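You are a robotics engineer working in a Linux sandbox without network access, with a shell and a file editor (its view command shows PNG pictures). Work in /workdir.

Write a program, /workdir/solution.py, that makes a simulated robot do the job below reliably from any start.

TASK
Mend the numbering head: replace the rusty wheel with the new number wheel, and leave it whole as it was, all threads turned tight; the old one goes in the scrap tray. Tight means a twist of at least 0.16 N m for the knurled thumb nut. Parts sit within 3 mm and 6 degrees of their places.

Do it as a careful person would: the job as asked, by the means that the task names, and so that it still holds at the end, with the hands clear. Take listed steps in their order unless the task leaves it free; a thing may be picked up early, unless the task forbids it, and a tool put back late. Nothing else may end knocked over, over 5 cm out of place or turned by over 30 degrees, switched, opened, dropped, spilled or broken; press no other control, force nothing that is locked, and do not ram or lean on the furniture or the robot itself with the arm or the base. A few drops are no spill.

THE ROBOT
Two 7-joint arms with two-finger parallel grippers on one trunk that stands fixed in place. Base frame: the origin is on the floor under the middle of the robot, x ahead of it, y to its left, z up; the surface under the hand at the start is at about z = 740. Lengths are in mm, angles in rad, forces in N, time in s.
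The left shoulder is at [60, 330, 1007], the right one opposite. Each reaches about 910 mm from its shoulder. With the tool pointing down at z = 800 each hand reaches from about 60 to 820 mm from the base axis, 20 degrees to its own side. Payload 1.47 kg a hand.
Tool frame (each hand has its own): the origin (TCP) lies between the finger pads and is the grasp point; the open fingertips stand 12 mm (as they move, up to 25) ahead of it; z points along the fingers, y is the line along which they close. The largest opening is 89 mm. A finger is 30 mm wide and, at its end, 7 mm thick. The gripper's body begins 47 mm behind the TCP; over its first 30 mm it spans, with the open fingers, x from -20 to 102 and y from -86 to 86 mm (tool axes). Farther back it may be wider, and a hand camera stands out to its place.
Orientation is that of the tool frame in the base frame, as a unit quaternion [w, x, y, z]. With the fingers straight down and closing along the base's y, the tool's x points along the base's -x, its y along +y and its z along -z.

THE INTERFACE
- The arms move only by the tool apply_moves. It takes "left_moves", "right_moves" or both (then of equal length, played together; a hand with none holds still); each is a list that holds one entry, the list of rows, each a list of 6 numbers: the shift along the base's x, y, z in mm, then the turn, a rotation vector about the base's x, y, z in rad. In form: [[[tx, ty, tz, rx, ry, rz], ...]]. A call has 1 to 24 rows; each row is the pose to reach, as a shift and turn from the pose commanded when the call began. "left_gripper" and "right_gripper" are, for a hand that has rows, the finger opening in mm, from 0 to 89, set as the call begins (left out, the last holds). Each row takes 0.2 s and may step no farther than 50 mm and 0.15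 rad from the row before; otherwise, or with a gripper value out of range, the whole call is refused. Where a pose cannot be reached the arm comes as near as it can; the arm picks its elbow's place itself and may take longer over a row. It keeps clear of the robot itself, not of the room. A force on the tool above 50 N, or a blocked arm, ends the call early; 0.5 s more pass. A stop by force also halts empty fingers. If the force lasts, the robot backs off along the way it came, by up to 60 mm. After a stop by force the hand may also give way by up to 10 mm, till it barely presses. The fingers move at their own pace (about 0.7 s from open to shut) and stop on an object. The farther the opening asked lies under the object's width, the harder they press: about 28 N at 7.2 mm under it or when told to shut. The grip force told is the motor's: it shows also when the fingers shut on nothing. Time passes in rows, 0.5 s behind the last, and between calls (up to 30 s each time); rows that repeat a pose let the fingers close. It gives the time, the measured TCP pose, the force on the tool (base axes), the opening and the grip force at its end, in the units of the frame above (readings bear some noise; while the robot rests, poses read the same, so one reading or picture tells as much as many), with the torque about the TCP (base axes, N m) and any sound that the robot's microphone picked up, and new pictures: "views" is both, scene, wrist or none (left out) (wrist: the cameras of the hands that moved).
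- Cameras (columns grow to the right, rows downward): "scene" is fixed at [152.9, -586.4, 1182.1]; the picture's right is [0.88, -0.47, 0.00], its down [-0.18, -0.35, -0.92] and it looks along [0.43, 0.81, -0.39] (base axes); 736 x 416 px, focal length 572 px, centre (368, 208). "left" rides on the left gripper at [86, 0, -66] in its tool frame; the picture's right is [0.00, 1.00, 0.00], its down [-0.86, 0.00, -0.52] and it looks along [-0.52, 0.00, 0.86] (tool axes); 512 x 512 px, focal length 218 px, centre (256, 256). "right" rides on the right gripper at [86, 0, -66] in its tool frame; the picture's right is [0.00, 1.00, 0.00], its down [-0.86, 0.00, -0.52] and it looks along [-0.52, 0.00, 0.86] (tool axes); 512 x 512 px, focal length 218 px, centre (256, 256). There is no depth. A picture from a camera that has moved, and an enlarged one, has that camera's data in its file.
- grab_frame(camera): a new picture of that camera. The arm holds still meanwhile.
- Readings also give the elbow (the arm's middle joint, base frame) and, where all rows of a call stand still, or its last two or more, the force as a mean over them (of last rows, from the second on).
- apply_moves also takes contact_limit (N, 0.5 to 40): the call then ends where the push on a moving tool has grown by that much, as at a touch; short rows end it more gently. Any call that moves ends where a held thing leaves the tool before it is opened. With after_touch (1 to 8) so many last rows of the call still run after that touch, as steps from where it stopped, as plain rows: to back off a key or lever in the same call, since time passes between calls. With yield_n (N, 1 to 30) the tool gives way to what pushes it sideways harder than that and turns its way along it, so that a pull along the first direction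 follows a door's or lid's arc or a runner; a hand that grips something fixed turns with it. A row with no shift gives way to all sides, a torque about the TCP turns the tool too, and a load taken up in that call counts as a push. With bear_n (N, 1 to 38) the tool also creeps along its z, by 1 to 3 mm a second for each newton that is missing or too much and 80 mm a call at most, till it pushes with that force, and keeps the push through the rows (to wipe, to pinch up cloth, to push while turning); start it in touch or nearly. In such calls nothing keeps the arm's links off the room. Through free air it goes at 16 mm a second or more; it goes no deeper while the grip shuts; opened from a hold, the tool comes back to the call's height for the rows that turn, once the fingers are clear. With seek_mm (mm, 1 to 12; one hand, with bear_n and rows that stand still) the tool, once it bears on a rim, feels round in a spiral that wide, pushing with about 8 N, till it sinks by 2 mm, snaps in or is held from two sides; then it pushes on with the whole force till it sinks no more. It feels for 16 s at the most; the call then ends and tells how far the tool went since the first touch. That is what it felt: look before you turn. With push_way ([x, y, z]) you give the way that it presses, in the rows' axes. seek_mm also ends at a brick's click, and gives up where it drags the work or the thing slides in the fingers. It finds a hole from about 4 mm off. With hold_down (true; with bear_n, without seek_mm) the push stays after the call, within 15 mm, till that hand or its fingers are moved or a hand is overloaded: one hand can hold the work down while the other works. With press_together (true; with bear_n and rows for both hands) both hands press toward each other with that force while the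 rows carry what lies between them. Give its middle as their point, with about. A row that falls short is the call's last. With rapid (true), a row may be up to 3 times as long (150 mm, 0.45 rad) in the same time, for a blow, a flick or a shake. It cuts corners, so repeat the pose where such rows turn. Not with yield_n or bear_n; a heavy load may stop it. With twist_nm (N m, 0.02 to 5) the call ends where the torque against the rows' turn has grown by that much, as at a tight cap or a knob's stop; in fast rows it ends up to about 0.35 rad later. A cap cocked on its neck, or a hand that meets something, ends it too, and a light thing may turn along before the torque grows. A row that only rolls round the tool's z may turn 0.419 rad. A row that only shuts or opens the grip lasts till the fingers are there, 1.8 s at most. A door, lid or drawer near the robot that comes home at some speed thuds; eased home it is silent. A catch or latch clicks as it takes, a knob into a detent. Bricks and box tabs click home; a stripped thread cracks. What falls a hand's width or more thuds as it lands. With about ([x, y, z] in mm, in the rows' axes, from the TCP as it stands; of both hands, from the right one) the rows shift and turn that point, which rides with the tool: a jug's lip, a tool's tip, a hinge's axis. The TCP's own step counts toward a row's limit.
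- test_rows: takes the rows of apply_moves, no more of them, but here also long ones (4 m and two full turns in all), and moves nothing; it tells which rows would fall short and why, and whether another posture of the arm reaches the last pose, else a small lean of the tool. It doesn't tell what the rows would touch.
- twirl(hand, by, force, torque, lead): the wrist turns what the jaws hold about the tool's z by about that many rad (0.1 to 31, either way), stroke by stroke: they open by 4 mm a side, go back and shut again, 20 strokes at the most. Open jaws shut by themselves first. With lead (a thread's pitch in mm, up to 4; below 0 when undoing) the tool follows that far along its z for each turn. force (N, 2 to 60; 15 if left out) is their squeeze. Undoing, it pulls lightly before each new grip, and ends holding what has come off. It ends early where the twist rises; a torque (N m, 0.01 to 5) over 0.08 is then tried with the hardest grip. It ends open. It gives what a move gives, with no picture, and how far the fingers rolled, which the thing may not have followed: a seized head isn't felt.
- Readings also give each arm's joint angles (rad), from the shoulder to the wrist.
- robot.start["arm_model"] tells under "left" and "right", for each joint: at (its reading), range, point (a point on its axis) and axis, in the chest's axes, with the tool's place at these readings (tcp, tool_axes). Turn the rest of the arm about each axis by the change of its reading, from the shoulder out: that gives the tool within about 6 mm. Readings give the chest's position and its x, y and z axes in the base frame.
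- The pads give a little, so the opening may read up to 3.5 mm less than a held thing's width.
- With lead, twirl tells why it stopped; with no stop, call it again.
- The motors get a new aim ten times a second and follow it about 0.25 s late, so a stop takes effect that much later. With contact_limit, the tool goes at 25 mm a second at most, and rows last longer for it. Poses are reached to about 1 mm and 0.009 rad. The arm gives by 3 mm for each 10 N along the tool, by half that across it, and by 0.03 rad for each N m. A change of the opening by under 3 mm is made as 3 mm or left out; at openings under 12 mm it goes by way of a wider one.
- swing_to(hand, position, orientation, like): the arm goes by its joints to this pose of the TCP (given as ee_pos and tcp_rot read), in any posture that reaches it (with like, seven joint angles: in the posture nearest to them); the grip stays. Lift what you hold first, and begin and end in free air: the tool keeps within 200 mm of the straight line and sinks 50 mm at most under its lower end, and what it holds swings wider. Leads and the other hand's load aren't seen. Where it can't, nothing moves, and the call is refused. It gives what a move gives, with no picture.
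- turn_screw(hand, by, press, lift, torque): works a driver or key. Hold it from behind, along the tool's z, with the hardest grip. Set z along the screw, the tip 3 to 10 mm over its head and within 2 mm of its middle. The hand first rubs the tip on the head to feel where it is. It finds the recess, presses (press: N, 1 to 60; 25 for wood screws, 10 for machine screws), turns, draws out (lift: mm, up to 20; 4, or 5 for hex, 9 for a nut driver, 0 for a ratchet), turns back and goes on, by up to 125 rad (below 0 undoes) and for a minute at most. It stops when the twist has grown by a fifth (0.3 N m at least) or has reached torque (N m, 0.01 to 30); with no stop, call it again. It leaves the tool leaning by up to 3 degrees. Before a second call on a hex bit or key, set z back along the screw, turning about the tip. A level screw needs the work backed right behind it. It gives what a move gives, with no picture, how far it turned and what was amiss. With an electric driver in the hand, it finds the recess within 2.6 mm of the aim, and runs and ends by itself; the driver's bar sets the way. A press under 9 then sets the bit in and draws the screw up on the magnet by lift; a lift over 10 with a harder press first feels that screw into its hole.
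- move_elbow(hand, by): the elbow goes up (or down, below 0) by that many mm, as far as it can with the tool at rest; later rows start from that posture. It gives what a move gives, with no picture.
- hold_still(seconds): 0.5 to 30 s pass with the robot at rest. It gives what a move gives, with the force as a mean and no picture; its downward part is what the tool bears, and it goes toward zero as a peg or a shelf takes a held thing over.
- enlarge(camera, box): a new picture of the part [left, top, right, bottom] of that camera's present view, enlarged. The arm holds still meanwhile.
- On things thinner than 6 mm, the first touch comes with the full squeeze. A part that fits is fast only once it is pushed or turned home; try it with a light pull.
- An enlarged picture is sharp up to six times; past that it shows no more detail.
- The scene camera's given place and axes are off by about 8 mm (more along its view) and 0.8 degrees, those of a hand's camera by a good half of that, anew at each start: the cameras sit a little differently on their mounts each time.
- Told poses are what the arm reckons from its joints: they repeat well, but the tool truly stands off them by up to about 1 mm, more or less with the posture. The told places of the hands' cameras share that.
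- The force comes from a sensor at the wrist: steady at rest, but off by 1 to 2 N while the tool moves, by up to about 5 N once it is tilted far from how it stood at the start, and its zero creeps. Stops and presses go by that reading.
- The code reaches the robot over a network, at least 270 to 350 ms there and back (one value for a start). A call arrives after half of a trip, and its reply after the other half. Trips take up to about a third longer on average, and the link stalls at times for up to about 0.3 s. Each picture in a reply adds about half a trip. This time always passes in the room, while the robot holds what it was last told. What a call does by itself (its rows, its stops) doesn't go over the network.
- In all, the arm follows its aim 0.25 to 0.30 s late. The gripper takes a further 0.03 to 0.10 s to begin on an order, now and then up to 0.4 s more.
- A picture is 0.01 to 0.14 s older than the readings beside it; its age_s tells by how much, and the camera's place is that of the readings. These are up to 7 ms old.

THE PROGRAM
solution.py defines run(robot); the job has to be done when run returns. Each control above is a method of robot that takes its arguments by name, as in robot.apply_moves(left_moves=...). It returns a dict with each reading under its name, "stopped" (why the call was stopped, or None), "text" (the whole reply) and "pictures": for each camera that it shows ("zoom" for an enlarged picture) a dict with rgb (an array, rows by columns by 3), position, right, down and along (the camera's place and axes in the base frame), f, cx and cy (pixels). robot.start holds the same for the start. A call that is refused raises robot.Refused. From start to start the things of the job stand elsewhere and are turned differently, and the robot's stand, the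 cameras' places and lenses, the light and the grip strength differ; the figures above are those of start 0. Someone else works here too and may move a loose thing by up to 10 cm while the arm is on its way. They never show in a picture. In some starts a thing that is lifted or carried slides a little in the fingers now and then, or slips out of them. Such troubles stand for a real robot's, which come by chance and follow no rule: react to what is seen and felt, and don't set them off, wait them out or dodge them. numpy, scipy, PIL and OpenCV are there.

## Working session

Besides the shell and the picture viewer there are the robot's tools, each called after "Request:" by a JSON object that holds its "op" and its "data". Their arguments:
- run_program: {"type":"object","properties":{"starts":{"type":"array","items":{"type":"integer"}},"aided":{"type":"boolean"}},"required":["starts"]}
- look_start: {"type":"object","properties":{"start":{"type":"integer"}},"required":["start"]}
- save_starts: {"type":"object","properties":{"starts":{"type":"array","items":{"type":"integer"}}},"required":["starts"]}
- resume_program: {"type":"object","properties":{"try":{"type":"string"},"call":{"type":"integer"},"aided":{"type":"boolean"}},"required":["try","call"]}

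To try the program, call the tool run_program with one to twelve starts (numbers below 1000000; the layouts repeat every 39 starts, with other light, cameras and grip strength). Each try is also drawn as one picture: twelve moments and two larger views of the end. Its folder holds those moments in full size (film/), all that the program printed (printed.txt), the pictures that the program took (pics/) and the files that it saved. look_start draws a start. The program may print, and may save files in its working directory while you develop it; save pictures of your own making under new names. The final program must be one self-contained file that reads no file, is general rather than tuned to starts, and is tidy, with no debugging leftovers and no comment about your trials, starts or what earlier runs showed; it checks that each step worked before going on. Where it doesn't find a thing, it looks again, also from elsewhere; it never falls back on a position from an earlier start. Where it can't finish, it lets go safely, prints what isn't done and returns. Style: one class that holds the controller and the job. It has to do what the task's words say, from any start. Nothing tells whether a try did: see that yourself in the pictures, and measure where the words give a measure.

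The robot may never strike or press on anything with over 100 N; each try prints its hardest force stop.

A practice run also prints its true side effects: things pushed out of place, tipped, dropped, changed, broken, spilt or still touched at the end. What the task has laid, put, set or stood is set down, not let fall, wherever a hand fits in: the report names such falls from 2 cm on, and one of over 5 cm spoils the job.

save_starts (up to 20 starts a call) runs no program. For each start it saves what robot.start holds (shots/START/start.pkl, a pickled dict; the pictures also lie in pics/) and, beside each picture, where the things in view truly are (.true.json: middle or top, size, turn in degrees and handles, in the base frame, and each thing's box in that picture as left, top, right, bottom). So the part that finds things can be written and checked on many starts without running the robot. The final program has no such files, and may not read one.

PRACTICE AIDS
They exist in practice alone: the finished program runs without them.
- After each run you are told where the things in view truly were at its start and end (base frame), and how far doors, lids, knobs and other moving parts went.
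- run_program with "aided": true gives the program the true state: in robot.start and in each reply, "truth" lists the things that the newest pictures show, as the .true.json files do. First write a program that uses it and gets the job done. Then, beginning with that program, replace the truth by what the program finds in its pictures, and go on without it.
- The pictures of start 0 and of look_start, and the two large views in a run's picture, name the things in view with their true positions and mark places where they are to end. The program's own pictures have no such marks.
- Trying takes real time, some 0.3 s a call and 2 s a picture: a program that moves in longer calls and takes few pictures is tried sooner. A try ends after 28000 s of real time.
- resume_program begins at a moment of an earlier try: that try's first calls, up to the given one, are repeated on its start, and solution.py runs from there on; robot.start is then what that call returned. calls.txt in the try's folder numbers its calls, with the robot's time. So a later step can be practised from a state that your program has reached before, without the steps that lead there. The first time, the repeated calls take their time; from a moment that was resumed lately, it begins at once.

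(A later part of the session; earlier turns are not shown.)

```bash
        return outside(TRAY.box, (inv(self.tray.pose) @ part.pose)[:3, 3]) < -15

    def scrap(self, hand):
        """Sets the held wheel down in the tray, or within reach of the hand that can."""
        part = hand.part
        for _ in range(4):
            wanted, at, cost = self.tray_pose(part, self.hands)
            if cost == math.inf:
                raise RuntimeError("the scrap tray is out of reach")
            if wanted is not hand:
                _, at, own = self.tray_pose(part, [hand])
                if hand is self.worker or own > cost + 20:
                    self.park(hand, wanted)
                    return False
            before = self.tray.pose
            self.travel(hand, raised(at, TRAVEL_HEIGHT))
            self.search(self.tray, hand)
            if apart(self.tray.pose, before) > 12:
                continue
            self.see_held(hand)
            at = self.tray_pose(part, [hand])[1]
            lowest = carry(at @ hand.grip, ring_edge(21, 0, 10)[:, :3])[:, 2].min()
            if self.set_down(hand, raised(at, self.table + TRAY_FLOOR - lowest)):
                self.search(self.tray, hand)
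                self.search(part, hand)
                return self.in_tray(part)
        return False

    # ------------------------------------------------------------ putting parts on the shaft

    def jiggle(self, hand):
        """Bears down lightly while the part circles a little, so that it finds its way on."""
        angle = np.arange(1, 17) * math.tau / 8
        radius = 1.3 * np.minimum(1, 1.6 * np.sin(angle / 4))
        self.play(hand, np.c_[radius * np.cos(angle), radius * np.sin(angle), np.zeros((16, 4))],
                  bear_n=7)

    def slide_on(self, hand, seated):
        """Pushes the held part down the shaft to its seat."""
        part = hand.part
        for attempt in range(5):
            self.go(hand, at_height(hand.aim, seated[2, 3] - 4), contact_limit=7)
            if self.height(part) < part.seat + (1.5 if attempt == 0 else 3.5):
                return
            if attempt in (1, 3) and self.height(part) > SHAFT_TIP - 3:
                self.play(hand, np.zeros((4, 6)), bear_n=8, seek_mm=3)
            else:
                self.jiggle(hand)
        self.draw_off(hand)
        raise InterruptedError(f"the {part.name} doesn't go down the shaft")

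    def mount(self, hand):
        """Puts the held part in its place in the head; True once it is seen to sit right."""
        part = hand.part
        seen = hand is self.worker and self.see_held(hand)
        if not (seen and part.oriented and self.fits_head(part, hand.grip)):
            self.park(hand)
            return False

        def seated():
            seat = raised(self.head.pose, part.seat)
            if part.kind is NUT:
                seat = self.stroke_start(hand, part.seat, -1) @ pose(
                    -NUT.grip_height * UP, yaw_of(hand.grip))
            return seat @ inv(hand.grip)

        self.travel(hand, seated())
        self.see_head(hand)
        if not (self.see_held(hand) and self.fits_head(part, hand.grip)):
            return False
        self.go(hand, raised(seated(), SHAFT_TIP + 5 - part.seat))
        part.on_shaft = True
        if part.kind is NUT:
            self.start_thread(hand, part)
            self.screw_down(hand, part)
        else:
            self.slide_on(hand, seated())
            self.let_go(hand, part.kind.width + 15)
        if not self.see_on_shaft(part):
            return False
        off = row_between(raised(self.head.pose, part.seat), part.pose)
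        return abs(off[2]) < 1.5 and norm(off[3:5]) < 0.06 and (
            part.kind is NUT or abs(off[5]) < 0.055)

    # ------------------------------------------------------------ the nut

    def stroke_start(self, hand, foot, way):
        """The pose that grips the nut with room for a stroke; way is 1 to undo, -1 to tighten."""
        return self.with_wrist(hand, raised(self.head.pose, foot + NUT.grip_height),
                               -way * hand.side * STROKE / 2)

    def roll(self, hand, angle, lead=0.0, step=ROLL_STEP, opening=None, **options):
        """Rolls the hand about its axis, after its fingers have moved; False at a stop."""
        turns = np.linspace(0, angle, math.ceil(abs(angle) / step - 1e-6) + 1)
        axis = hand.aim[:3, 2]
        return self.play(hand, [[0, 0, lead * turn, *turn * axis] for turn in turns], opening,
                         **options)

    def wind_back(self, hand, nut, way):
        """Lets the nut go and turns back for the next stroke."""
        hand.part = None
        start = self.stroke_start(hand, self.height(nut), way)
        self.roll(hand, self.wrist_turn(hand, start), opening=NUT.width + 11)
        if norm(row_between(hand.aim, start) * [1, 1, 1, 60, 60, 10]) > 0.7:
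            self.go(hand, start)

    def is_loose(self, hand):
        """Pulls lightly at the gripped nut: True if it comes along."""
        before, z = self.force(hand)[2], self.where(hand)[2, 3]
        pull = 2.5 + GIVE[2] * before
        self.play(hand, [[0, 0, pull, 0, 0, 0]] * 2)
        if self.where(hand)[2, 3] > z + 1.5 and self.force(hand)[2] > -3:
            return True
        self.play(hand, [[0, 0, -2.5, 0, 0, 0]])
        return False

    def unscrew(self, hand, nut):
        """Turns the nut, stroke by stroke, till it is off its thread, and keeps hold of it."""
        start = self.stroke_start(hand, self.height(nut), 1)
        self.travel(hand, start, NUT.width + 15)
        self.grip(hand, nut, start)
        for stroke in range(16):
            self.roll(hand, STROKE, THREAD_LEAD)
            if self.is_loose(hand):
                self.thread = self.thread or stroke * STROKE
                return
            self.wind_back(hand, nut, 1)
            self.wait(hand, 0)
            self.hold(hand, nut)
        raise RuntimeError("the nut doesn't come off")

    def start_thread(self, hand, nut):
        """Sets the nut on the shaft and turns it about its own axis till the thread has it."""
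        self.go(hand, raised(hand.aim, nut.seat + 3 - self.height(nut)), contact_limit=6)
        if self.height(nut) > SHAFT_TIP - 3:
            self.jiggle(hand)
        for _ in range(2):
            axis = pose((hand.aim @ hand.grip)[:3, 3])
            rows = [row_between(hand.aim, axis @ pose(yaw=turn) @ inv(axis) @ hand.aim)
                    for turn in np.linspace(0, -STROKE / 2, 21)]
            if not self.play(hand, rows, bear_n=5, twist_nm=0.14):
                self.let_go(hand, NUT.width + 15)
                raise InterruptedError("the nut binds at the start of its thread")
        if self.is_loose(hand):
            self.draw_off(hand)
            raise InterruptedError("the nut hasn't found its thread")

    def screw_down(self, hand, nut):
        """Runs the nut down its thread, slowly toward the end, and tightens it."""
        quick = 0.88 * self.thread - STROKE
        for _ in range(16):
            nut.pose = at_height(nut.pose, self.table + max(self.height(nut), nut.seat))
            self.wind_back(hand, nut, -1)
            self.wait(hand, 0)
            self.hold(hand, nut)
            left, free = STROKE, True
            while free and left > 0.1:
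                angle, step = (min(left, quick), ROLL_STEP) if quick > 1 else (min(left, 1.38), 0.06)
                free = self.roll(hand, -angle, THREAD_LEAD, step, twist_nm=0.1)
                left, quick = left - angle, quick - angle
            if not free and self.tighten(hand, nut):
                return
        raise RuntimeError("the nut doesn't get tight")

    def tighten(self, hand, nut):
        """Grips the nut anew and twists it in small steps; True if it stood the twist."""
        hand.part = None
        self.roll(hand, 0.8 * (self.wrist(hand, hand.aim) * hand.side < 1.5), opening=NUT.width + 11)
        self.wait(hand, rows=4)
        idle, most = self.twist(hand), 0.0
        self.wait(hand, 0)
        self.hold(hand, nut)
        for _ in range(14):
            self.play(hand, [[0, 0, 0, 0, 0, -0.035]] * 4)
            most = max(most, self.twist(hand) - idle)
            if most >= TWIST_AIM:
                break
        self.let_go(hand, NUT.width + 15)
        return most >= TWIST_TIGHT

    # ------------------------------------------------------------ the job

    def bring(self, part, deliver):
        """Takes a part and delivers it, again and again till that has worked."""
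        trouble = f"the {part.name} doesn't end up in its place"
        for _ in range(12):
            try:
                wanted = self.tray_pose(part, self.hands)[0] if part.kind is RUSTY else self.worker
                if deliver(self.take(part, wanted)):
                    return
            except InterruptedError as setback:
                trouble = str(setback)
        raise RuntimeError(trouble)

    def mend(self):
        self.survey()
        self.calibrate()
        self.feel_height()
        *above, rusty = self.list_parts()
        stages = ([(part, self.park) for part in above], [(rusty, self.scrap)],
                  [(self.new, self.mount)], [(part, self.mount) for part in reversed(above)])
        for stage in stages:
            for part, deliver in stage:
                self.bring(part, deliver)
            self.to_do.pop(0)

    def withdraw(self, hand):
        """Leaves what the hand holds on the shaft or on the table, and goes aside."""
        if hand.part and hand.part.on_shaft:
            self.let_go(hand, hand.part.kind.width + 15)
        elif hand.part:
            self.park(hand)
        self.rest(hand)

    def run(self):
        troubles = (RuntimeError, InterruptedError, self.robot.Refused)
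        try:
            self.mend()
            print("The head is mended and its nut is tight; the rusty wheel is in the scrap tray.")
        except troubles as trouble:
            print(f"Stopped: {trouble}. Not done: {'; '.join(self.to_do)}.")
        for hand in self.hands:
            try:
                self.withdraw(hand)
            except troubles as trouble:
                print(f"The {hand.name} hand couldn't be cleared: {trouble}.")


def run(robot):
    Mender(robot).run()
EOF
cat > src/dev.py <<'EOF'


# ================= dev hooks =================
import time as _time, pickle as _pickle, os as _os, sys as _sys, traceback as _tb
_T0=_time.time(); _D=Record(log=None,n=0,me=None,Q=[],calls=0,faces=[],views=[],events=[])
np.set_printoptions(suppress=True,linewidth=250,precision=1)
def _sh(T):
    if T is None: return 'None'
    t=np.degrees(tilt_of(T)); return '[%.1f %.1f %.1f y%.1f t%.1f,%.1f]'%(*T[:3,3],math.degrees(yaw_of(T)),t[0],t[1])
def _log(*a): print(*a,file=_D.log)
def _stack():
    return '>'.join(f.name for f in _tb.extract_stack() if hasattr(Mender,f.name) and f.name not in('run','mend','bring','play','go','look','travel','take'))
_fit0,_best0,_read0=fit,best_fit,read_wheel
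def fit(*a):
    r=_fit0(*a); _D.Q.append(r[1]); return r
def best_fit(view,kind,guesses,slack,enough=.6):
    _D.Q=[]; r=_best0(view,kind,guesses,slack,enough); name=[k for k in('WHEEL','RUSTY','PLATE','NUT','STAND','HEAD') if globals()[k] is kind][0]
    _log(f'    FIT p{view.n} {name} q{max(_D.Q):.2f} n{len(_D.Q)} {_sh(r)}'); _D.views[view.n]['fits'].append((name,guesses,slack,r,max(_D.Q))); return r
def read_wheel(view,wheel):
    r=_read0(view,wheel); _log('    READ',None if r is None else round(yaw_of(inv(wheel)@r)/DIGIT_ANGLE),_sh(r)); _D.views[view.n]['read']=(wheel,r); return r
class _Spy:
    def __init__(s,r): s.r=r; s.start=r.start; s.Refused=r.Refused; s.last=None
    def __getattr__(s,k):
        def f(**kw):
            _D.calls+=1; s.last=getattr(s.r,k)(**kw); return s.last
        return f
class Dev(Mender):
    def play(s,hand,rows,opening=None,**o):
        try: return super().play(hand,rows,opening,**o)
        except InterruptedError as e: _log('  !!',e); raise
        finally:
            r=s.reading; n=hand.name; st=r['stopped'] or ''
            ex=[l[:110] for l in r['text'].split('\n') if not l.startswith(('clock','left_','right_','chest','left j','right j','stopped','truth'))]
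            st='CONTACT' if "row's line" in st else st[8:120]
            _log(f"{_D.calls} {r['clock']:.0f}s {n[0]} {_stack()} {_sh(s.where(hand))} aim{row_between(s.where(hand),hand.aim)[:3]} F{s.force(hand)} M{s.twist(hand)} o{s.opening(hand)} j{r[n+'_joint angles'][6]:.2f}",st,*ex)
    def look(s,hand,point=None,radius=None):
        v=super().look(hand,point,radius); v.n=len(_D.views); tr=s.robot.last.get('truth')
        cv2.imwrite(f'v{v.n:03d}.jpg',v.rgb[...,::-1].astype(np.uint8),[cv2.IMWRITE_JPEG_QUALITY,96,cv2.IMWRITE_JPEG_SAMPLING_FACTOR,cv2.IMWRITE_JPEG_SAMPLING_FACTOR_444])
        _D.views.append(dict(jpg=open(f'v{v.n:03d}.jpg','rb').read(),camera=v.camera,tint=v.tint,f=v.f,centre=v.centre,truth=tr,fits=[],stack=_stack(),hand=s.where(hand))); _os.remove(f'v{v.n:03d}.jpg')
        near=[(t['name'][:9],t['centre'],t['yaw'],t['tilt']) for t in tr or [] if point is not None and 'centre' in t and norm(np.array(t['centre'])-point)<14]
        _log(f'{_D.calls}   LOOK p{v.n} {hand.name[0]} {_stack()}',*near); return v
    def take(s,part,wanted):
        _log('== TAKE',part.name,'real %.0f'%(_time.time()-_T0)); s.dump()
        try: return super().take(part,wanted)
        except InterruptedError as e: s.event(e); raise
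    def event(s,e):
        if not getattr(e,'told',0): _log('== SETBACK',e); _D.events.append(f"{s.reading['clock']:.0f}s {e}")
        if isinstance(e,Exception): e.told=1
    def wrap(s,name,*a):
        try: r=getattr(super(),name)(*a); _log('==',name,r); return r
        except InterruptedError as e: s.event(e); raise
    def park(s,*a): return s.wrap('park',*a)
    def scrap(s,*a): return s.wrap('scrap',*a)
    def mount(s,*a): return s.wrap('mount',*a)
    def reconcile(s,shots):
        r=super().reconcile(shots); _log('== CAL',r,len(shots),s.worker.name,[_sh(h.fix) for h in s.hands],_sh(s.head.pose)); return r
    def feel_height(s): super().feel_height(); _log('== TABLE %.2f'%s.table)
    def dump(s): _pickle.dump(dict(views=_D.views,bare=s.bare),open('views.pkl','wb'))
def run(robot):
    _D.log=open('log.txt','w',buffering=1); m=Dev(_Spy(robot))
    try: m.run()
    except BaseException: _log(_tb.format_exc()); raise
    finally:
        m.dump(); _log('real %.0f'%(_time.time()-_T0))
        if _D.events: print('; '.join(_D.events)[:400])
EOF
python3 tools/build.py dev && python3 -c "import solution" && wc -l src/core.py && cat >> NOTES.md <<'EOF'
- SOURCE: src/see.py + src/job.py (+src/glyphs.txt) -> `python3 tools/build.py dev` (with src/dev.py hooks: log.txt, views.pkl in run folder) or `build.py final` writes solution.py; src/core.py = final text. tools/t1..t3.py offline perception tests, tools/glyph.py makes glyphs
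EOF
```

```text
1286 src/core.py
```

```bash
cd /workdir && ls && wc -l src/* && cat src/see.py
```

```text
data
pics
runs
shots
solution.py
src
start0
tools
view
  1286 src/core.py
    65 src/dev.py
     9 src/glyphs.txt
   905 src/job.py
   372 src/see.py
  2637 total
"""Mends the numbering head: swaps its rusty wheel for the new one and tightens the nut.

Poses are 4 x 4 matrices in the base frame, with their z axis up.  The origin of the head and of
each part lies on the shaft's axis at the thing's foot; x points from the head's front, where the
wheels show 0, to its guide post.  The origin of a hand is its TCP; the fingers close along y and
the camera rides on the -x side.  Lengths are in mm and angles in rad.
"""
import math
from itertools import product
from types import SimpleNamespace as Record

import cv2
import numpy as np
from numpy.linalg import inv, norm
from scipy.spatial.transform import Rotation

# Heights in the head, above the table.
BASE_TOP = 25.0
STACK_FOOT = 32.0
PLATE_FOOT = 92.0
NUT_FOOT = 100.5
SHAFT_TIP = 112.0
NUT_TOP = 117.5
WHEELS = 5
WHEEL_HEIGHT = 12.0
DIGIT_ANGLE = math.tau / 10
THREAD_LEAD = 1.25 / math.tau
TRAY_FLOOR = 4.0
UP = np.array([0.0, 0.0, 1.0])

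# The digits 0 to 9 as they lie on a wheel's rim: 16 rows of 20 bits each.
GLYPHS = (
@GLYPHS@)


# ---------------------------------------------------------------- poses

def pose(place=(0, 0, 0), yaw=0.0, tilt=(0, 0, 0)):
    """The pose that is turned by yaw, then tilted by a rotation vector, then put at place."""
    matrix = np.eye(4)
    matrix[:3, :3] = (Rotation.from_rotvec(tilt) * Rotation.from_rotvec([0, 0, yaw])).as_matrix()
    matrix[:3, 3] = place
    return matrix


def yaw_of(at):
    return math.atan2(at[1, 0] - at[0, 1], at[0, 0] + at[1, 1])


def tilt_of(at):
    return Rotation.from_matrix((at @ pose(yaw=-yaw_of(at)))[:3, :3]).as_rotvec()


def wrap(angle, period=math.tau):
    return (angle + period / 2) % period - period / 2


def carry(at, points):
    return np.asarray(points, float) @ at[:3, :3].T + at[:3, 3]


def raised(at, by):
    return pose((0, 0, by)) @ at


def at_height(at, z):
    return raised(at, z - at[2, 3])


def level(at, z):
    return pose((at[0, 3], at[1, 3], z), yaw_of(at))


def row_between(a, b):
    """The shift and the turn, in base axes, that lead from one pose to another."""
    return np.r_[b[:3, 3] - a[:3, 3], Rotation.from_matrix(b[:3, :3] @ a[:3, :3].T).as_rotvec()]


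def after_row(at, row):
    return pose(at[:3, 3] + row[:3], tilt=row[3:]) @ pose(-at[:3, 3]) @ at


def apart(a, b):
    """The distance between two poses as seen from above."""
    return norm(a[:2, 3] - b[:2, 3])


# ---------------------------------------------------------------- shapes
# An edge model lists, for an eye in the thing's own frame, points on the edges that it sees.
# A row holds the point, the edge's direction, and 1 where the edge is told by its blue alone.

def ring_edge(radius, z, count, x=0.0):
    angle = (np.arange(count) + 0.5) * math.tau / count
    cos, sin, zero = np.cos(angle), np.sin(angle), np.zeros(count)
    return np.c_[x + radius * cos, radius * sin, zero + z, -sin, cos, zero, zero]


def line_edge(a, b, count, blue=0):
    share = np.linspace(0.1, 0.9, count)[:, None]
    return np.c_[a + (b - a) * share, np.tile([*(b - a) / norm(b - a), blue], (count, 1))]


def block_edges(eye, box, foot, fillet, blue=0):
    """The edges of a rounded block; without a foot, only of the sides that face away."""
    front, back, half, top = np.add(box, [fillet, -fillet, -fillet, -fillet])
    corners = np.array([[front, -half, 0], [back, -half, 0], [back, half, 0], [front, half, 0]])
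    edges = []
    for a, b in zip(corners, np.roll(corners, -1, axis=0)):
        outward = np.cross(b - a, UP) / norm(b - a)
        facing = (eye - a) @ outward > 0
        if facing and foot is None:
            continue
        lift = UP * (foot + fillet if facing else top)
        bulge = np.cross(b - a, eye - a - lift)
        shifts = [lift + bulge * np.sign(bulge @ outward) * fillet / norm(bulge)]
        if facing:
            shifts.append(UP * top + (0.93 * UP + 0.37 * outward) * fillet)
        edges += [line_edge(a + shift, b + shift, 22, blue) for shift in shifts]
    return np.vstack(edges)


def wheel_edges(eye):
    corners = [np.array([21.25 * math.cos(k * DIGIT_ANGLE), 21.25 * math.sin(k * DIGIT_ANGLE), 9])
               for k in range(11)]
    rim = [line_edge(a, b, 8) for a, b in zip(corners, corners[1:])]
    return np.vstack(rim + [ring_edge(4.28, WHEEL_HEIGHT, 32)])


def plate_edges(eye):
    return np.vstack([block_edges(eye, PLATE.box, 0, 0.55), ring_edge(4.65, 8, 24),
                      ring_edge(3.67, 8, 20, x=36.6)])


def nut_edges(eye):
    return np.vstack([ring_edge(14.25, 17, 83), ring_edge(4.29, 17, 40)])


def stand_edges(eye):
    """The base and the black foot on it, less what the stack may hide."""
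    edges = np.vstack([block_edges(eye, STAND.box, None, 5.6, blue=1),
                       block_edges(eye, (-26, 47.7, 26, STACK_FOOT), 24.0, 1.2)])
    for z in np.arange(STACK_FOOT, NUT_FOOT, 6.0):
        share = (z - edges[:, 2:3]) / (eye[2] - edges[:, 2:3])
        x, y = (edges[:, :2] + (eye[:2] - edges[:, :2]) * share).T
        edges = edges[(np.hypot(x, y) > 23) & (np.hypot(x - 31, y) > 10)]
    return edges


def head_edges(eye):
    return np.vstack([stand_edges(eye), nut_edges(eye) + [0, 0, NUT_FOOT, 0, 0, 0, 0]])


def outside(box, points, is_round=False):
    """How far points lie outside a box's outline, seen from above; below 0 within it."""
    front, back, half, _ = box
    x, y = abs(points[..., 0] - (front + back) / 2), abs(points[..., 1])
    return np.hypot(x, y) - half if is_round else np.maximum(x - (back - front) / 2, y - half)


def hand_points(opening):
    """Points on the underside of a hand: its fingers, its body and its camera."""
    fingers = [(x, side * (opening / 2 + share * (7 + 0.48 * rise)), rise - 24)
               for x in (-12, 0, 12) for side in (-1, 1) for share in (0, 1)
               for rise in (0, 10, 20, 35, 50)]
    body = [(x, y, 47) for x in (-30, -10, 10, 30) for y in range(-80, 81, 20)]
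    camera = [(x, y, 47) for x in (-102, -80, -55) for y in range(-45, 46, 18)]
    return np.array(fingers + body + camera, float)


def ramp(value, low, high):
    return np.clip((value - low) / (high - low), 0, 1)


def steel(red, blue):
    return ramp(np.hypot(red - 0.1, blue - 0.055), 0.09, 0.04)


# A kind of thing: its box (front, back, half width, top), whether it is round, the turns that are
# tried for it, its edge model, and how well a tint (red and blue, against the table's) suits it.
WHEEL = Record(box=(-21, 21, 21, WHEEL_HEIGHT), round=True, turns=np.arange(3) * DIGIT_ANGLE / 3,
               edges=wheel_edges, colour=steel, width=40.4, grip_height=25.5)
RUSTY = Record(**{**vars(WHEEL),
                  "colour": lambda red, blue: ramp(red, 0.25, 0.4) * ramp(blue, -0.07, -0.15)})
PLATE = Record(box=(-18, 48, 18, 8), round=False, turns=(0, math.pi), edges=plate_edges,
               colour=steel, width=36.0, grip_height=25.5)
NUT = Record(box=(-14.5, 14.5, 14.5, 17), round=True, turns=(0,), edges=nut_edges,
             colour=lambda red, blue: ramp(-blue - red, 0.15, 0.35), width=28.4, grip_height=29.0)
STAND = Record(box=(-47.5, 62.5, 70, BASE_TOP), round=False, turns=np.arange(4) * math.pi / 2,
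               edges=stand_edges, colour=lambda red, blue: ramp(blue - red, 0.12, 0.22))
HEAD = Record(**{**vars(STAND), "edges": head_edges})
TRAY = Record(box=(-50, 50, 60, 22), round=False,
              colour=lambda red, blue: ramp(red, 0.2, 0.32) * ramp(blue, -0.18, -0.1))


# ---------------------------------------------------------------- seeing

def make_view(picture, camera, tint):
    """A picture with the pose of its camera (x right, y down, z ahead) and the table's tint."""
    rgb = picture["rgb"].astype(np.float32)
    return Record(rgb=rgb, smooth=cv2.GaussianBlur(rgb, (0, 0), 1.0), camera=camera, tint=tint,
                  f=picture["f"], centre=np.array([picture["cx"], picture["cy"]]) - 0.5)


def told_camera(picture):
    axes = np.c_[picture["right"], picture["down"], picture["along"]]
    return pose(picture["position"], tilt=Rotation.from_matrix(axes).as_rotvec())


def project(view, points):
    local = carry(inv(view.camera), points)
    return view.centre + view.f * local[..., :2] / np.maximum(local[..., 2:], 1)


def scale_at(view, point):
    """Pixels for each mm at a point."""
    return view.f / norm(point - view.camera[:3, 3])


def sample(image, pixels):
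    pixels = np.clip(pixels, -9, 9999).astype(np.float32)
    return cv2.remap(image, pixels[..., 0], pixels[..., 1], cv2.INTER_LINEAR)


def plane(centre, halves, cell):
    """A level grid of points; its rows run along x and its columns along y."""
    x, y = np.meshgrid(*[np.arange(-half, half, cell) for half in halves], indexing="ij")
    return np.dstack([x, y, 0 * x]) + centre


def tints(view, points, blur):
    """Red and blue against green, and the brightness, at some points; blur is in mm."""
    middle = points.reshape(-1, 3).mean(axis=0)
    soft = cv2.GaussianBlur(view.rgb, (0, 0), max(0.7, blur * scale_at(view, middle)))
    red, green, blue = np.moveaxis(sample(soft, project(view, points)) + 6, -1, 0)
    return np.log(red / green) - view.tint[0], np.log(blue / green) - view.tint[1], green - 6


def blobs(view, kind, centre, half):
    """Rough poses, best first, where a patch has a kind's colour and outline."""
    front, back, width, top = kind.box
    cell = max(width / 24, half / 220)
    middle = np.array([(front + back) / 2, 0, 0.6 * top])
    points = plane(centre + middle * UP, (half, half), cell)
    red, blue, light = tints(view, points, cell / 2)
    evidence = (kind.colour(red, blue) * (light > 3)).astype(np.float32)
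    gap, band = top / 4, width / 2
    size = math.ceil(math.hypot((back - front) / 2 + gap + band, width + gap + band) / cell)
    patch = plane(0, (size + 0.5, size + 0.5), 1) * cell + cell / 2
    yaws = [0.0] if kind.round else np.arange(36) * math.pi / 36
    scores = []
    for yaw in yaws:
        out = outside(kind.box, carry(pose(middle, -yaw), patch), kind.round)
        inside = ramp(out, cell, -cell)
        around = ramp(out, gap - cell, gap + cell) * (out < gap + band)
        scores.append(cv2.filter2D(evidence, -1, inside / inside.sum() - around / around.sum()))
    best, turn = np.max(scores, axis=0), np.argmax(scores, axis=0)
    found = []
    while len(found) < 5 and best.max() > 0.3:
        peak = np.unravel_index(best.argmax(), best.shape)
        found.append(pose(points[peak], yaws[turn[peak]]) @ pose(-middle))
        best[norm(points - points[peak], axis=2) < 1.8 * width] = 0
    return found


def match_edges(view, edges, at, reach):
    """For each model point: the picture's nearest clear edge, its normal, and if there is one."""
    pixels = project(view, carry(at, edges[:, :3]))
    along = project(view, carry(at, edges[:, :3] + 0.1 * edges[:, 3:6])) - pixels
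    along /= norm(along, axis=1, keepdims=True) + 1e-9
    normal = along[:, ::-1] * [1, -1]
    steps = np.arange(-reach - 2, reach + 3)
    across = pixels[:, None] + steps[:, None] * normal[:, None]
    profile = sum(sample(view.smooth, across + k * along[:, None]) for k in (-1.5, 0, 1.5)) / 3
    slope = (profile[:, 2:] - profile[:, :-2]) / 2
    slope = np.where(edges[:, 6:], abs(slope @ [-0.7, -1.0, 1.7]), norm(slope, axis=2))
    inner, steps = slope[:, 1:-1], steps[2:-2]
    peaks = (inner >= slope[:, 2:]) & (inner > slope[:, :-2])
    merit = peaks * np.sqrt(inner) * np.exp(-0.85 * (steps / reach) ** 2)
    row, k = np.arange(len(edges)), merit.argmax(axis=1)
    before, peak, after = slope[row, k], slope[row, k + 1], slope[row, k + 2]
    fine = np.clip((before - after) / np.minimum(2 * (before - 2 * peak + after), -1e-6), -0.5, 0.5)
    shown = (across.min(axis=(1, 2)) > 2) & (across.max(axis=(1, 2)) < len(view.rgb) - 3)
    clear = (merit[row, k] > 0) & (peak > max(2.5, 2.2 * np.percentile(slope, 20)))
    return pixels + (steps[k] + fine)[:, None] * normal, normal, shown & clear, shown


def fit(view, kind, guess, slack):
    """Draws a guess onto the picture's edges; gives the pose and the share of edges that agree.

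    slack tells how far the guess may be off: sideways, in height, in tilt and in yaw.
    """
    prior = np.diag(np.array(slack, float)[[0, 0, 1, 2, 2, 3]] ** -2)
    change, at = np.zeros(6), guess
    edges = kind.edges(carry(inv(at), view.camera[:3, 3]))
    for reach in (16, 12, 9, 7, 5, 4, 3, 3):
        target, normal, good, _ = match_edges(view, edges, at, reach)
        points = edges[:, :3]
        nudges = [0, *np.eye(3), *(np.cross(axis, points) for axis in np.eye(3))]
        moved = project(view, carry(at, [points + 1e-4 * nudge for nudge in nudges]))
        miss, *others = ((moved - target) * normal).sum(axis=2)[:, good] * 3 / reach
        slopes = (np.array(others) - miss) / 1e-4
        step = np.zeros(6)
        for _ in range(6):
            weighted = slopes / (1 + (miss + step @ slopes) ** 2) ** 2
            step = -np.linalg.solve(weighted @ slopes.T + prior, weighted @ miss + prior @ change)
        change += step
        at = guess @ pose(change[:3], tilt=change[3:])
        if reach == 7:
            edges = kind.edges(carry(inv(at), view.camera[:3, 3]))
    target, _, good, shown = match_edges(view, edges, at, 6)
    miss = norm(project(view, carry(at, edges[:, :3])) - target, axis=1)
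    agree = good & (miss < max(1.0, 0.3 * scale_at(view, at[:3, 3])))
    return at, agree.sum() / max(shown.sum(), 0.75 * len(edges))


def best_fit(view, kind, guesses, slack, enough=0.6):
    """The best fit from some guesses and from beside them, or None where the thing isn't there."""
    best, quality = None, enough
    shifts = np.diag([slack[0], slack[0], slack[1]]) * 0.8
    for shift in (np.zeros(3), *shifts, *-shifts):
        for guess in guesses:
            at, share = fit(view, kind, guess @ pose(shift), slack)
            if share > quality:
                best, quality = at, share
        if quality > 0.93:
            break
    return best


def recognise(view, kind, near, within, slack, enough=0.6):
    """The exact pose of a thing that stands at most that far from a pose, or None."""
    rough = blobs(view, kind, near[:3, 3], within + kind.box[1] + 25)
    for guess in sorted(rough, key=lambda at: apart(at, near)):
        if apart(guess, near) > within:
            break
        if kind is TRAY:
            return guess
        middle = pose(((kind.box[0] + kind.box[1]) / 2, 0, 0))
        guesses = [guess @ middle @ pose(yaw=turn) @ inv(middle) for turn in kind.turns]
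        found = best_fit(view, kind, guesses, slack, enough)
        if found is not None:
            return found
    return None


def digit_face(view, wheel, k):
    """The darkness over the place of a wheel's digit k, at the size of a glyph."""
    angle, z = np.meshgrid(np.linspace(-0.255, 0.255, 60) + k * DIGIT_ANGLE,
                           np.linspace(8.1, 0.9, 48))
    points = carry(wheel, np.dstack([-21.4 * np.cos(angle), -21.4 * np.sin(angle), z]))
    face = sample(view.rgb, project(view, points)).mean(axis=2)
    face = np.clip(face, *np.percentile(face, [10, 60]))
    return -cv2.resize(face, (20, 16), interpolation=cv2.INTER_AREA)


def pattern(image):
    values = np.ravel(image) - np.mean(image)
    return values / (norm(values) + 1e-6)


def read_wheel(view, wheel):
    """Turns a wheel's pose by whole digits till it tallies with those seen; None if unsure."""
    glyphs = np.array([pattern(np.unpackbits(np.frombuffer(bytes.fromhex(glyph), np.uint8)))
                       for glyph in GLYPHS])
    eye = carry(inv(wheel), view.camera[:3, 3])
    first = math.floor(math.atan2(-eye[1], -eye[0]) / DIGIT_ANGLE)
    votes = sum(np.roll(glyphs @ pattern(digit_face(view, wheel, k)), -k)
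                for k in (first, first + 1)) / 2
    second, best = np.sort(votes)[-2:]
    if best < 0.5 or best - second < 0.05:
        return None
    return wheel @ pose(yaw=-votes.argmax() * DIGIT_ANGLE)
```

```bash
cd /workdir && sed -n 1,420p src/job.py
```

```text
# The robot.
ARM_LENGTH = 649.0      # from the shoulder to the wrist's middle, stretched out
WRIST_OFFSET = 76.0     # from the wrist's middle to the hand's axis
HAND_LENGTH = 247.0     # along that axis to the TCP
FINGERTIP = 24.9        # how far the shut fingertips stand below the TCP
GIVE = np.array([0.15, 0.15, 0.3])  # mm for each N on the tool
TOOL_DOWN = Rotation.from_rotvec([0, math.pi, 0])
TRAVEL_HEIGHT = 165.0   # of the TCP above the table: a held part clears the head
ROLL_STEP = 0.4
STROKE = 14 * ROLL_STEP

# The twist that the nut is given, in N m, and the least reading that counts as tight.
TWIST_AIM = 0.26
TWIST_TIGHT = 0.2

# How far a guess may be off: sideways, in height, in tilt and in yaw.
ROUGH = (10, 10, 0.02, 0.2)
ON_TABLE = (4, 1.5, 0.03, 0.2)
IN_HAND = (3, 3, 0.08, 0.1)
ON_SHAFT = (1, 2, 0.02, 0.2)
UNMOVED = (3, 0.7, 0.003, 0.03)
#SPLIT


# ---------------------------------------------------------------- the controller and the job

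class Mender:
    """Takes the head apart down to the rusty wheel and builds it up again with the new one.

    A step that has to be done again raises InterruptedError; RuntimeError ends the job.
    """

    def __init__(self, robot):
        self.robot = robot
        self.reading = robot.start
        self.table = 740.0
        self.hands = [self.make_hand("left", 1), self.make_hand("right", -1)]
        self.worker = None
        self.head = self.make_thing("numbering head", HEAD)
        self.tray = self.make_thing("scrap tray", TRAY)
        self.new = self.make_thing("new wheel", WHEEL)
        self.things = [self.head, self.tray, self.new]
        self.cell = 4.0
        self.ground = plane([600, 0, self.table], (480, 900), self.cell)
        self.bare = None
        self.thread = 0.0
        self.to_do = ["take the head apart", "put the rusty wheel in the scrap tray",
                      "fit the new wheel", "put the head together and tighten the nut"]

    def make_hand(self, name, side):
        """aim: the commanded pose; mount: the camera on the hand, as told; fix: its error."""
        start = self.robot.start
        shoulder = np.add(start["chest position"], start["arm_model"][name]["point"][0])
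        hand = Record(name=name, side=side, shoulder=shoulder, fix=np.eye(4), tint=(0, 0),
                      lens=start["pictures"][name], trust=5, part=None, grip=None)
        hand.aim = self.where(hand)
        hand.mount = inv(hand.aim) @ told_camera(hand.lens)
        return hand

    @staticmethod
    def make_thing(name, kind, seat=None):
        """seat: its foot's height in the head; oriented: whether its front is known."""
        return Record(name=name, kind=kind, seat=seat, pose=None, on_shaft=seat is not None,
                      oriented=seat is not None)

    # ------------------------------------------------------------ readings

    def where(self, hand):
        w, x, y, z = self.reading[hand.name + "_tcp_rot"]
        turn = Rotation.from_quat([x, y, z, w]) * TOOL_DOWN
        return pose(self.reading[hand.name + "_ee_pos"], tilt=turn.as_rotvec())

    def force(self, hand):
        return np.array(self.reading[hand.name + "_contact_force"])

    def twist(self, hand):
        return self.reading[hand.name + "_moment"][2]

    def opening(self, hand):
        return self.reading[hand.name + "_opening"]

    def other(self, hand):
        return self.hands[hand is self.hands[0]]

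    def height(self, thing):
        return thing.pose[2, 3] - self.table

    # ------------------------------------------------------------ what an arm can do

    @staticmethod
    def spare(hand, at):
        """How much farther the arm could stretch at a pose."""
        x, y, z = carry(inv(at), hand.shoulder)
        return ARM_LENGTH - math.hypot(math.hypot(x, y) - WRIST_OFFSET, z - HAND_LENGTH)

    @staticmethod
    def bearing(hand, at):
        return math.atan2(at[1, 3] - hand.shoulder[1], at[0, 3] - hand.shoulder[0])

    def wrist(self, hand, at):
        """About what the last joint reads at a pose; it ends where the camera faces the arm."""
        return wrap(hand.side * (yaw_of(at) - self.bearing(hand, at)) + math.pi)

    def with_wrist(self, hand, at, angle):
        return pose(at[:3, 3], self.bearing(hand, at) + hand.side * (angle + math.pi))

    def within_reach(self, hand, at):
        for _ in range(400):
            if self.spare(hand, at) >= 5:
                break
            at = pose(carry(pose(yaw=self.bearing(hand, at)), [-2, 0, 0])) @ at
        return at

    def wrist_turn(self, hand, goal):
        """The turn about z that leads to a pose without passing the last joint's end."""
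        joint = self.reading[hand.name + "_joint angles"][6]
        now = joint + wrap(self.wrist(hand, hand.aim) - joint)
        then = now + wrap(self.wrist(hand, goal) - now)
        if abs(then) > math.pi + 0.1:
            then = wrap(then)
        return hand.side * (then - now) + self.bearing(hand, goal) - self.bearing(hand, hand.aim)

    def strain(self, hand, at):
        """A cost for a pose: nothing where it is easy, infinite where it is out of reach."""
        spare = self.spare(hand, at)
        if spare < 8 or hand.side * at[1, 3] < -230:
            return math.inf
        at_end = ramp(abs(self.wrist(hand, at)), 2.85, 3.05)
        return 4 * ramp(spare, 50, 8) + at_end * (2 + 12 * ramp(spare, 70, 30))

    # ------------------------------------------------------------ moving

    def play(self, hand, rows, opening=None, **options):
        """Runs rows, and keeps track of the aim and the held part; False if they ended early."""
        rows = np.array(rows, float)
        options[hand.name + "_moves"] = [rows.tolist()]
        if opening is not None:
            options[hand.name + "_gripper"] = float(opening)
        self.reading = self.robot.apply_moves(**options)
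        stopped = self.reading["stopped"] or ""
        short = "out of reach" in self.reading["text"]
        unloaded = pose(-GIVE * self.force(hand)) @ self.where(hand)
        if "on the row's line" in stopped:
            gone = row_between(hand.aim, unloaded)[:3] @ rows[-1, :3] / norm(rows[-1, :3]) ** 2
            hand.aim, hand.trust = after_row(hand.aim, gone * rows[-1]), min(hand.trust, 3)
        elif stopped or short:
            hand.aim, hand.trust = unloaded, 1
        elif "bear_n" in options:
            hand.aim, hand.trust = at_height(after_row(hand.aim, rows[-1]), unloaded[2, 3]), 2
        else:
            hand.aim, hand.trust = after_row(hand.aim, rows[-1]), min(hand.trust + 1, 10)
            hand.aim = after_row(hand.aim, row_between(hand.aim, unloaded) / hand.trust)
        if hand.part:
            part = hand.part
            part.pose = self.where(hand) @ hand.grip
            if "left the tool" in stopped or self.opening(hand) < part.kind.width - 6:
                hand.part = None
                part.on_shaft = apart(part.pose, self.head.pose) < 40
                raise InterruptedError(f"the {part.name} slipped from the fingers")
        return not stopped and not short

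    def go(self, hand, goal, turn=None, step=48.0, **options):
        """Moves in a straight line; False if that ended early."""
        start = hand.aim
        if turn is None:
            turn = wrap(yaw_of(goal) - yaw_of(start))
        shift, lean = goal[:3, 3] - start[:3, 3], tilt_of(goal) - tilt_of(start)
        count = math.ceil(max(norm(shift) / step, (abs(turn) + norm(lean)) / 0.14, 1))
        way = [pose(start[:3, 3] + share * shift, yaw_of(start) + share * turn,
                    tilt_of(start) + share * lean) for share in np.arange(1, count + 1) / count]
        return all(self.play(hand, [row_between(hand.aim, at) for at in way[k:k + 20]], **options)
                   for k in range(0, count, 20))

    def wait(self, hand, opening=None, rows=1):
        self.play(hand, np.zeros((rows, 6)), opening)

    def rise(self, hand):
        """Goes up to the travel height: first straight, then toward the arm if it has to."""
        top = at_height(hand.aim, self.table + TRAVEL_HEIGHT)
        if hand.aim[2, 3] < top[2, 3] - 5:
            if self.spare(hand, top) < 5:
                self.go(hand, raised(hand.aim, min(35, top[2, 3] - hand.aim[2, 3])), step=25)
            self.go(hand, self.within_reach(hand, top), step=25)

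    def cross(self, hand, goal, opening=None):
        """Goes to a pose, or as near over it as the travel height and the reach allow."""
        self.rise(hand)
        goal = self.within_reach(hand, at_height(goal, max(goal[2, 3], self.table + TRAVEL_HEIGHT)))
        for _ in range(3):
            if self.go(hand, goal, self.wrist_turn(hand, goal), opening=opening):
                return
        if apart(self.where(hand), goal) > 30:
            raise RuntimeError(f"the {hand.name} arm can't get through")

    def rest(self, hand):
        aside = pose((330, hand.side * 430, self.table + 360))
        if apart(hand.aim, aside) > 30:
            self.cross(hand, self.with_wrist(hand, aside, math.copysign(2.6, self.wrist(hand, hand.aim))))

    def travel(self, hand, goal, opening=None):
        self.rest(self.other(hand))
        self.cross(hand, goal, opening)

    def lower(self, hand, goal, limit=8.0):
        """Goes to a pose and stops at a touch; gives how far above the pose the hand stayed."""
        for _ in range(2):
            arrived = self.go(hand, goal, contact_limit=limit)
            left = self.where(hand)[2, 3] - goal[2, 3]
            if arrived or left < 6:
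                break
        return left

    def let_go(self, hand, opening):
        part, hand.part = hand.part, None
        self.wait(hand, opening)
        if self.opening(hand) < part.kind.width + 3:
            self.wait(hand, opening + 4, rows=4)

    # ------------------------------------------------------------ looking

    def look(self, hand, point=None, radius=None):
        """A view from a hand's camera: all of it, or enlarged round a point."""
        if point is None:
            picture = self.robot.grab_frame(camera=hand.name)["pictures"][hand.name]
        else:
            size = len(hand.lens["rgb"])
            local = carry(inv(self.where(hand) @ hand.mount @ hand.fix), point)
            scale = hand.lens["f"] / max(local[2], 1)
            half = int(np.clip(scale * radius, size / 12, size / 2))
            u, v = np.clip(size / 2 + scale * local[:2], half, size - half).astype(int).tolist()
            box = [u - half, v - half, u + half, v + half]
            picture = self.robot.enlarge(camera=hand.name, box=box)["pictures"]["zoom"]
        return make_view(picture, told_camera(picture) @ hand.fix, hand.tint)

    def look_at(self, hand, kind, at, margin):
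        front, back, half, top = kind.box
        return self.look(hand, carry(at, [(front + back) / 2, 0, top / 2]),
                         max(half, (back - front) / 2) + margin)

    def ground_under(self, at):
        """The level that a part rests on at a place: the base, the tray's floor or the table."""
        for thing, top in ((self.head, BASE_TOP), (self.tray, TRAY_FLOOR)):
            if thing.pose is not None and outside(thing.kind.box, (inv(thing.pose) @ at)[:3, 3]) < 0:
                return self.table + top
        return self.table

    def note(self, thing, found):
        """Takes over where a thing was seen; a wheel that has moved may show any digit."""
        if thing.kind.round and thing.pose is not None:
            turned = yaw_of(found) - yaw_of(thing.pose)
            found = found @ pose(yaw=wrap(turned, DIGIT_ANGLE) - turned)
            if apart(found, thing.pose) > 6 or abs(wrap(turned, DIGIT_ANGLE)) > 0.15:
                thing.oriented = thing.kind is not WHEEL
        thing.pose = found

    def read(self, part, view):
        turned = read_wheel(view, part.pose) if part.kind is WHEEL else None
        if turned is not None:
            part.pose, part.oriented = turned, True

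    def sight(self, hand, thing):
        """Looks for a thing from where the hand is; True if it was found."""
        wide, kind = self.look(hand), thing.kind
        eye = wide.camera[:3, 3]
        rough = blobs(wide, kind, level(hand.aim, self.table)[:3, 3], 1.5 * (eye[2] - self.table))
        if thing.pose is not None:
            rough.sort(key=lambda at: apart(at, thing.pose))
        twins = [other.pose for other in self.things
                 if other is not thing and other.kind is kind and not other.on_shaft]
        for guess in rough:
            if any(apart(guess, twin) < 25 for twin in twins):
                continue
            z = self.table
            if thing is not self.head and thing is not self.tray:
                ray = (eye - guess[:3, 3]) / (eye[2] - self.table)
                z = self.ground_under(pose(ray * BASE_TOP) @ guess)
                guess = pose(ray * (z - self.table)) @ guess
            view = self.look_at(hand, kind, guess, 75 if kind.box[2] > 50 else 35)
            found = recognise(view, kind, guess, 35, ROUGH)
            if found is not None and abs(found[2, 3] - z) < 22:
                self.note(thing, level(found, z))
                return True
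        return False

    def search(self, thing, hand):
        """Looks for a thing from here, then from higher up, then from all over the table."""
        if self.sight(hand, thing):
            return
        lookouts = [(each, self.with_wrist(each, pose((x, each.side * y, self.table + 300)), angle))
                    for each in (hand, self.other(hand))
                    for x, y, angle in ((560, 120, -2.6), (620, 380, -2.7), (420, 0, -2.4),
                                        (430, 520, -2.7), (520, 200, -1.2))]
        if thing.pose is not None:
            above = self.within_reach(hand, level(thing.pose, self.table + 260))
            lookouts[:0] = [(hand, self.with_wrist(hand, above, angle)) for angle in (-2.7, -1.4)]
        for each, at in lookouts:
            self.travel(each, at, None if each.part else 89)
            if self.sight(each, thing):
                return
        raise RuntimeError(f"the {thing.name} is nowhere to be seen")

    def see_head(self, hand):
        """Takes the head's exact pose anew, from above it."""
        view = self.look(hand, carry(self.head.pose, 50 * UP), 90)
        found = best_fit(view, STAND, [self.head.pose], UNMOVED)
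        if found is None:
            self.search(self.head, hand)
            raise InterruptedError("the head has been moved")
        self.head.pose = level(found @ pose(NUT_FOOT * UP), self.table)

    def see_on_shaft(self, part):
        """Looks at the head from its front, and finds whether and how a part sits on the shaft."""
        hand = self.worker
        fronts = [self.head.pose @ pose(TRAVEL_HEIGHT * UP, turn * DIGIT_ANGLE)
                  for turn in (-0.5, 0, 0.5)]
        self.travel(hand, min(fronts, key=lambda at: abs(self.wrist_turn(hand, at))), 56)
        self.see_head(hand)
        seat = raised(self.head.pose, part.seat)
        view = self.look_at(hand, part.kind, raised(seat, 8), 25)
        turns = part.kind.turns if part.kind.round else [0]
        guesses = [raised(seat, lift) @ pose(yaw=turn) for turn in turns
                   for lift in np.arange(0, SHAFT_TIP + 2 - part.seat, 4)]
        found = best_fit(view, part.kind, guesses, ON_SHAFT)
        part.on_shaft = found is not None and found[2, 3] > seat[2, 3] - 4 and apart(found, seat) < 6
        if part.on_shaft:
            self.note(part, found)
            self.read(part, view)
        return part.on_shaft

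    def see_held(self, hand):
        """Measures how the held part lies in the fingers; False if it isn't seen there."""
        part = hand.part
        view = self.look_at(hand, part.kind, part.pose, 16)
        turns = part.kind.turns if part.kind.round else [0]
        guesses = [raised(part.pose, -slid) @ pose(yaw=turn) for turn in turns for slid in (0, 4)]
        found = best_fit(view, part.kind, guesses, IN_HAND, 0.5)
        if found is not None:
            self.note(part, found)
            self.read(part, view)
            hand.grip = inv(self.where(hand)) @ part.pose
        return found is not None

    # ------------------------------------------------------------ getting to know the work place

    def survey(self):
        """Finds the things of the job, and maps where the table is bare."""
        views = []
        for hand in sorted(self.hands, key=lambda hand: hand.side * hand.aim[1, 3]):
            self.cross(hand, pose((520, hand.side * 210, self.table + 340)), 89)
        for hand in self.hands:
            view = self.look(hand)
            red, blue, _ = tints(view, plane([520, hand.side * 100, self.table], (130, 250), 8), 2)
            hand.tint = view.tint = np.add(hand.tint, [np.median(red), np.median(blue)])
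            views.append(view)
        missing = [thing for thing in self.things
                   if not any(self.sight(hand, thing) for hand in self.hands)]
        for thing in missing:
            self.search(thing, self.hands[0])
        bare = np.zeros(self.ground.shape[:2], bool)
        for view in views:
            red, blue, light = tints(view, self.ground, 2)
            bare |= (np.hypot(red, blue) < 0.05) & (light > 45)
            eye = view.camera[:3, 3]
            rays = (eye - self.ground) / (eye[2] - self.table)
            for at, box, is_round in self.solids():
                for z in np.linspace(0, box[3], 5):
                    bare |= outside(box, carry(inv(at), self.ground + z * rays), is_round) < 18
        self.bare = cv2.morphologyEx(bare.astype(np.uint8), cv2.MORPH_CLOSE, np.ones((5, 5))) > 0

    def choose_worker(self):
        """The hand that works on the head: it has to reach it, and better the rest too."""
        def cost(hand):
            beyond = sum(self.spare(hand, raised(thing.pose, 25)) < 10
                         for thing in (self.tray, self.new))
            return self.strain(hand, raised(self.head.pose, SHAFT_TIP)) + 3 * beyond, \
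                -self.spare(hand, self.head.pose)

        self.worker = min(self.hands, key=cost)

    def picture_head(self, hand, at):
        """Goes to a pose and sees the head; gives the told camera and the head as seen by it."""
        self.travel(hand, at, 89)
        view = self.look(hand, carry(self.head.pose, 60 * UP), 95)
        found = recognise(view, HEAD, self.head.pose, 45, ROUGH, 0.7)
        return None if found is None else Record(hand=hand, camera=view.camera, head=found)

    def calibrate(self):
        """Finds how the cameras truly sit: the head stands level, and stays put as a hand turns."""
        for attempt in range(4):
            self.choose_worker()
            hand, helper = self.worker, self.other(self.worker)
            above = raised(self.head.pose, TRAVEL_HEIGHT + 15 * attempt)
            afar = self.within_reach(helper, raised(above, 50))
            shots = [self.picture_head(helper, self.with_wrist(helper, afar, -2.85))]
            inward = -hand.side * math.copysign(1, self.wrist(hand, above))
            shots += [self.picture_head(hand, above @ pose(yaw=inward * turn))
                      for turn in (0, 1.1, 2.2)]
            front, shots = shots[1], [shot for shot in shots if shot]
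            if front and sum(shot.hand is hand for shot in shots) > 1 and self.reconcile(shots):
                self.head.pose = pose(self.head.pose[:3, 3], yaw_of(front.head))
                self.head.kind = STAND
                return
            self.search(self.head, hand)
        raise RuntimeError("the pictures of the head don't agree")

    def reconcile(self, shots):
        """Solves for the cameras' errors and the head's place; False if the shots disagree."""
        turns, equations, values = {}, [], []
        for shot in shots:
            axes = shot.camera[:3, :3]
            turn = turns.setdefault(shot.hand.name, pose(tilt=-tilt_of(shot.head) @ axes))
            nut = carry(shot.camera @ turn @ inv(shot.camera) @ shot.head, NUT_TOP * UP)
            equations.append(np.hstack([-axes * (hand is shot.hand) for hand in self.hands]
                                       + [np.eye(3, 2)]))
            values.append(nut - (self.table + NUT_TOP) * UP)
        equations, values = np.vstack(equations), np.concatenate(values)
        answer = np.linalg.lstsq(equations, values, rcond=None)[0]
        if abs(equations @ answer - values).max() > 1.5 or abs(answer[:6]).max() > 30:
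            return False
```

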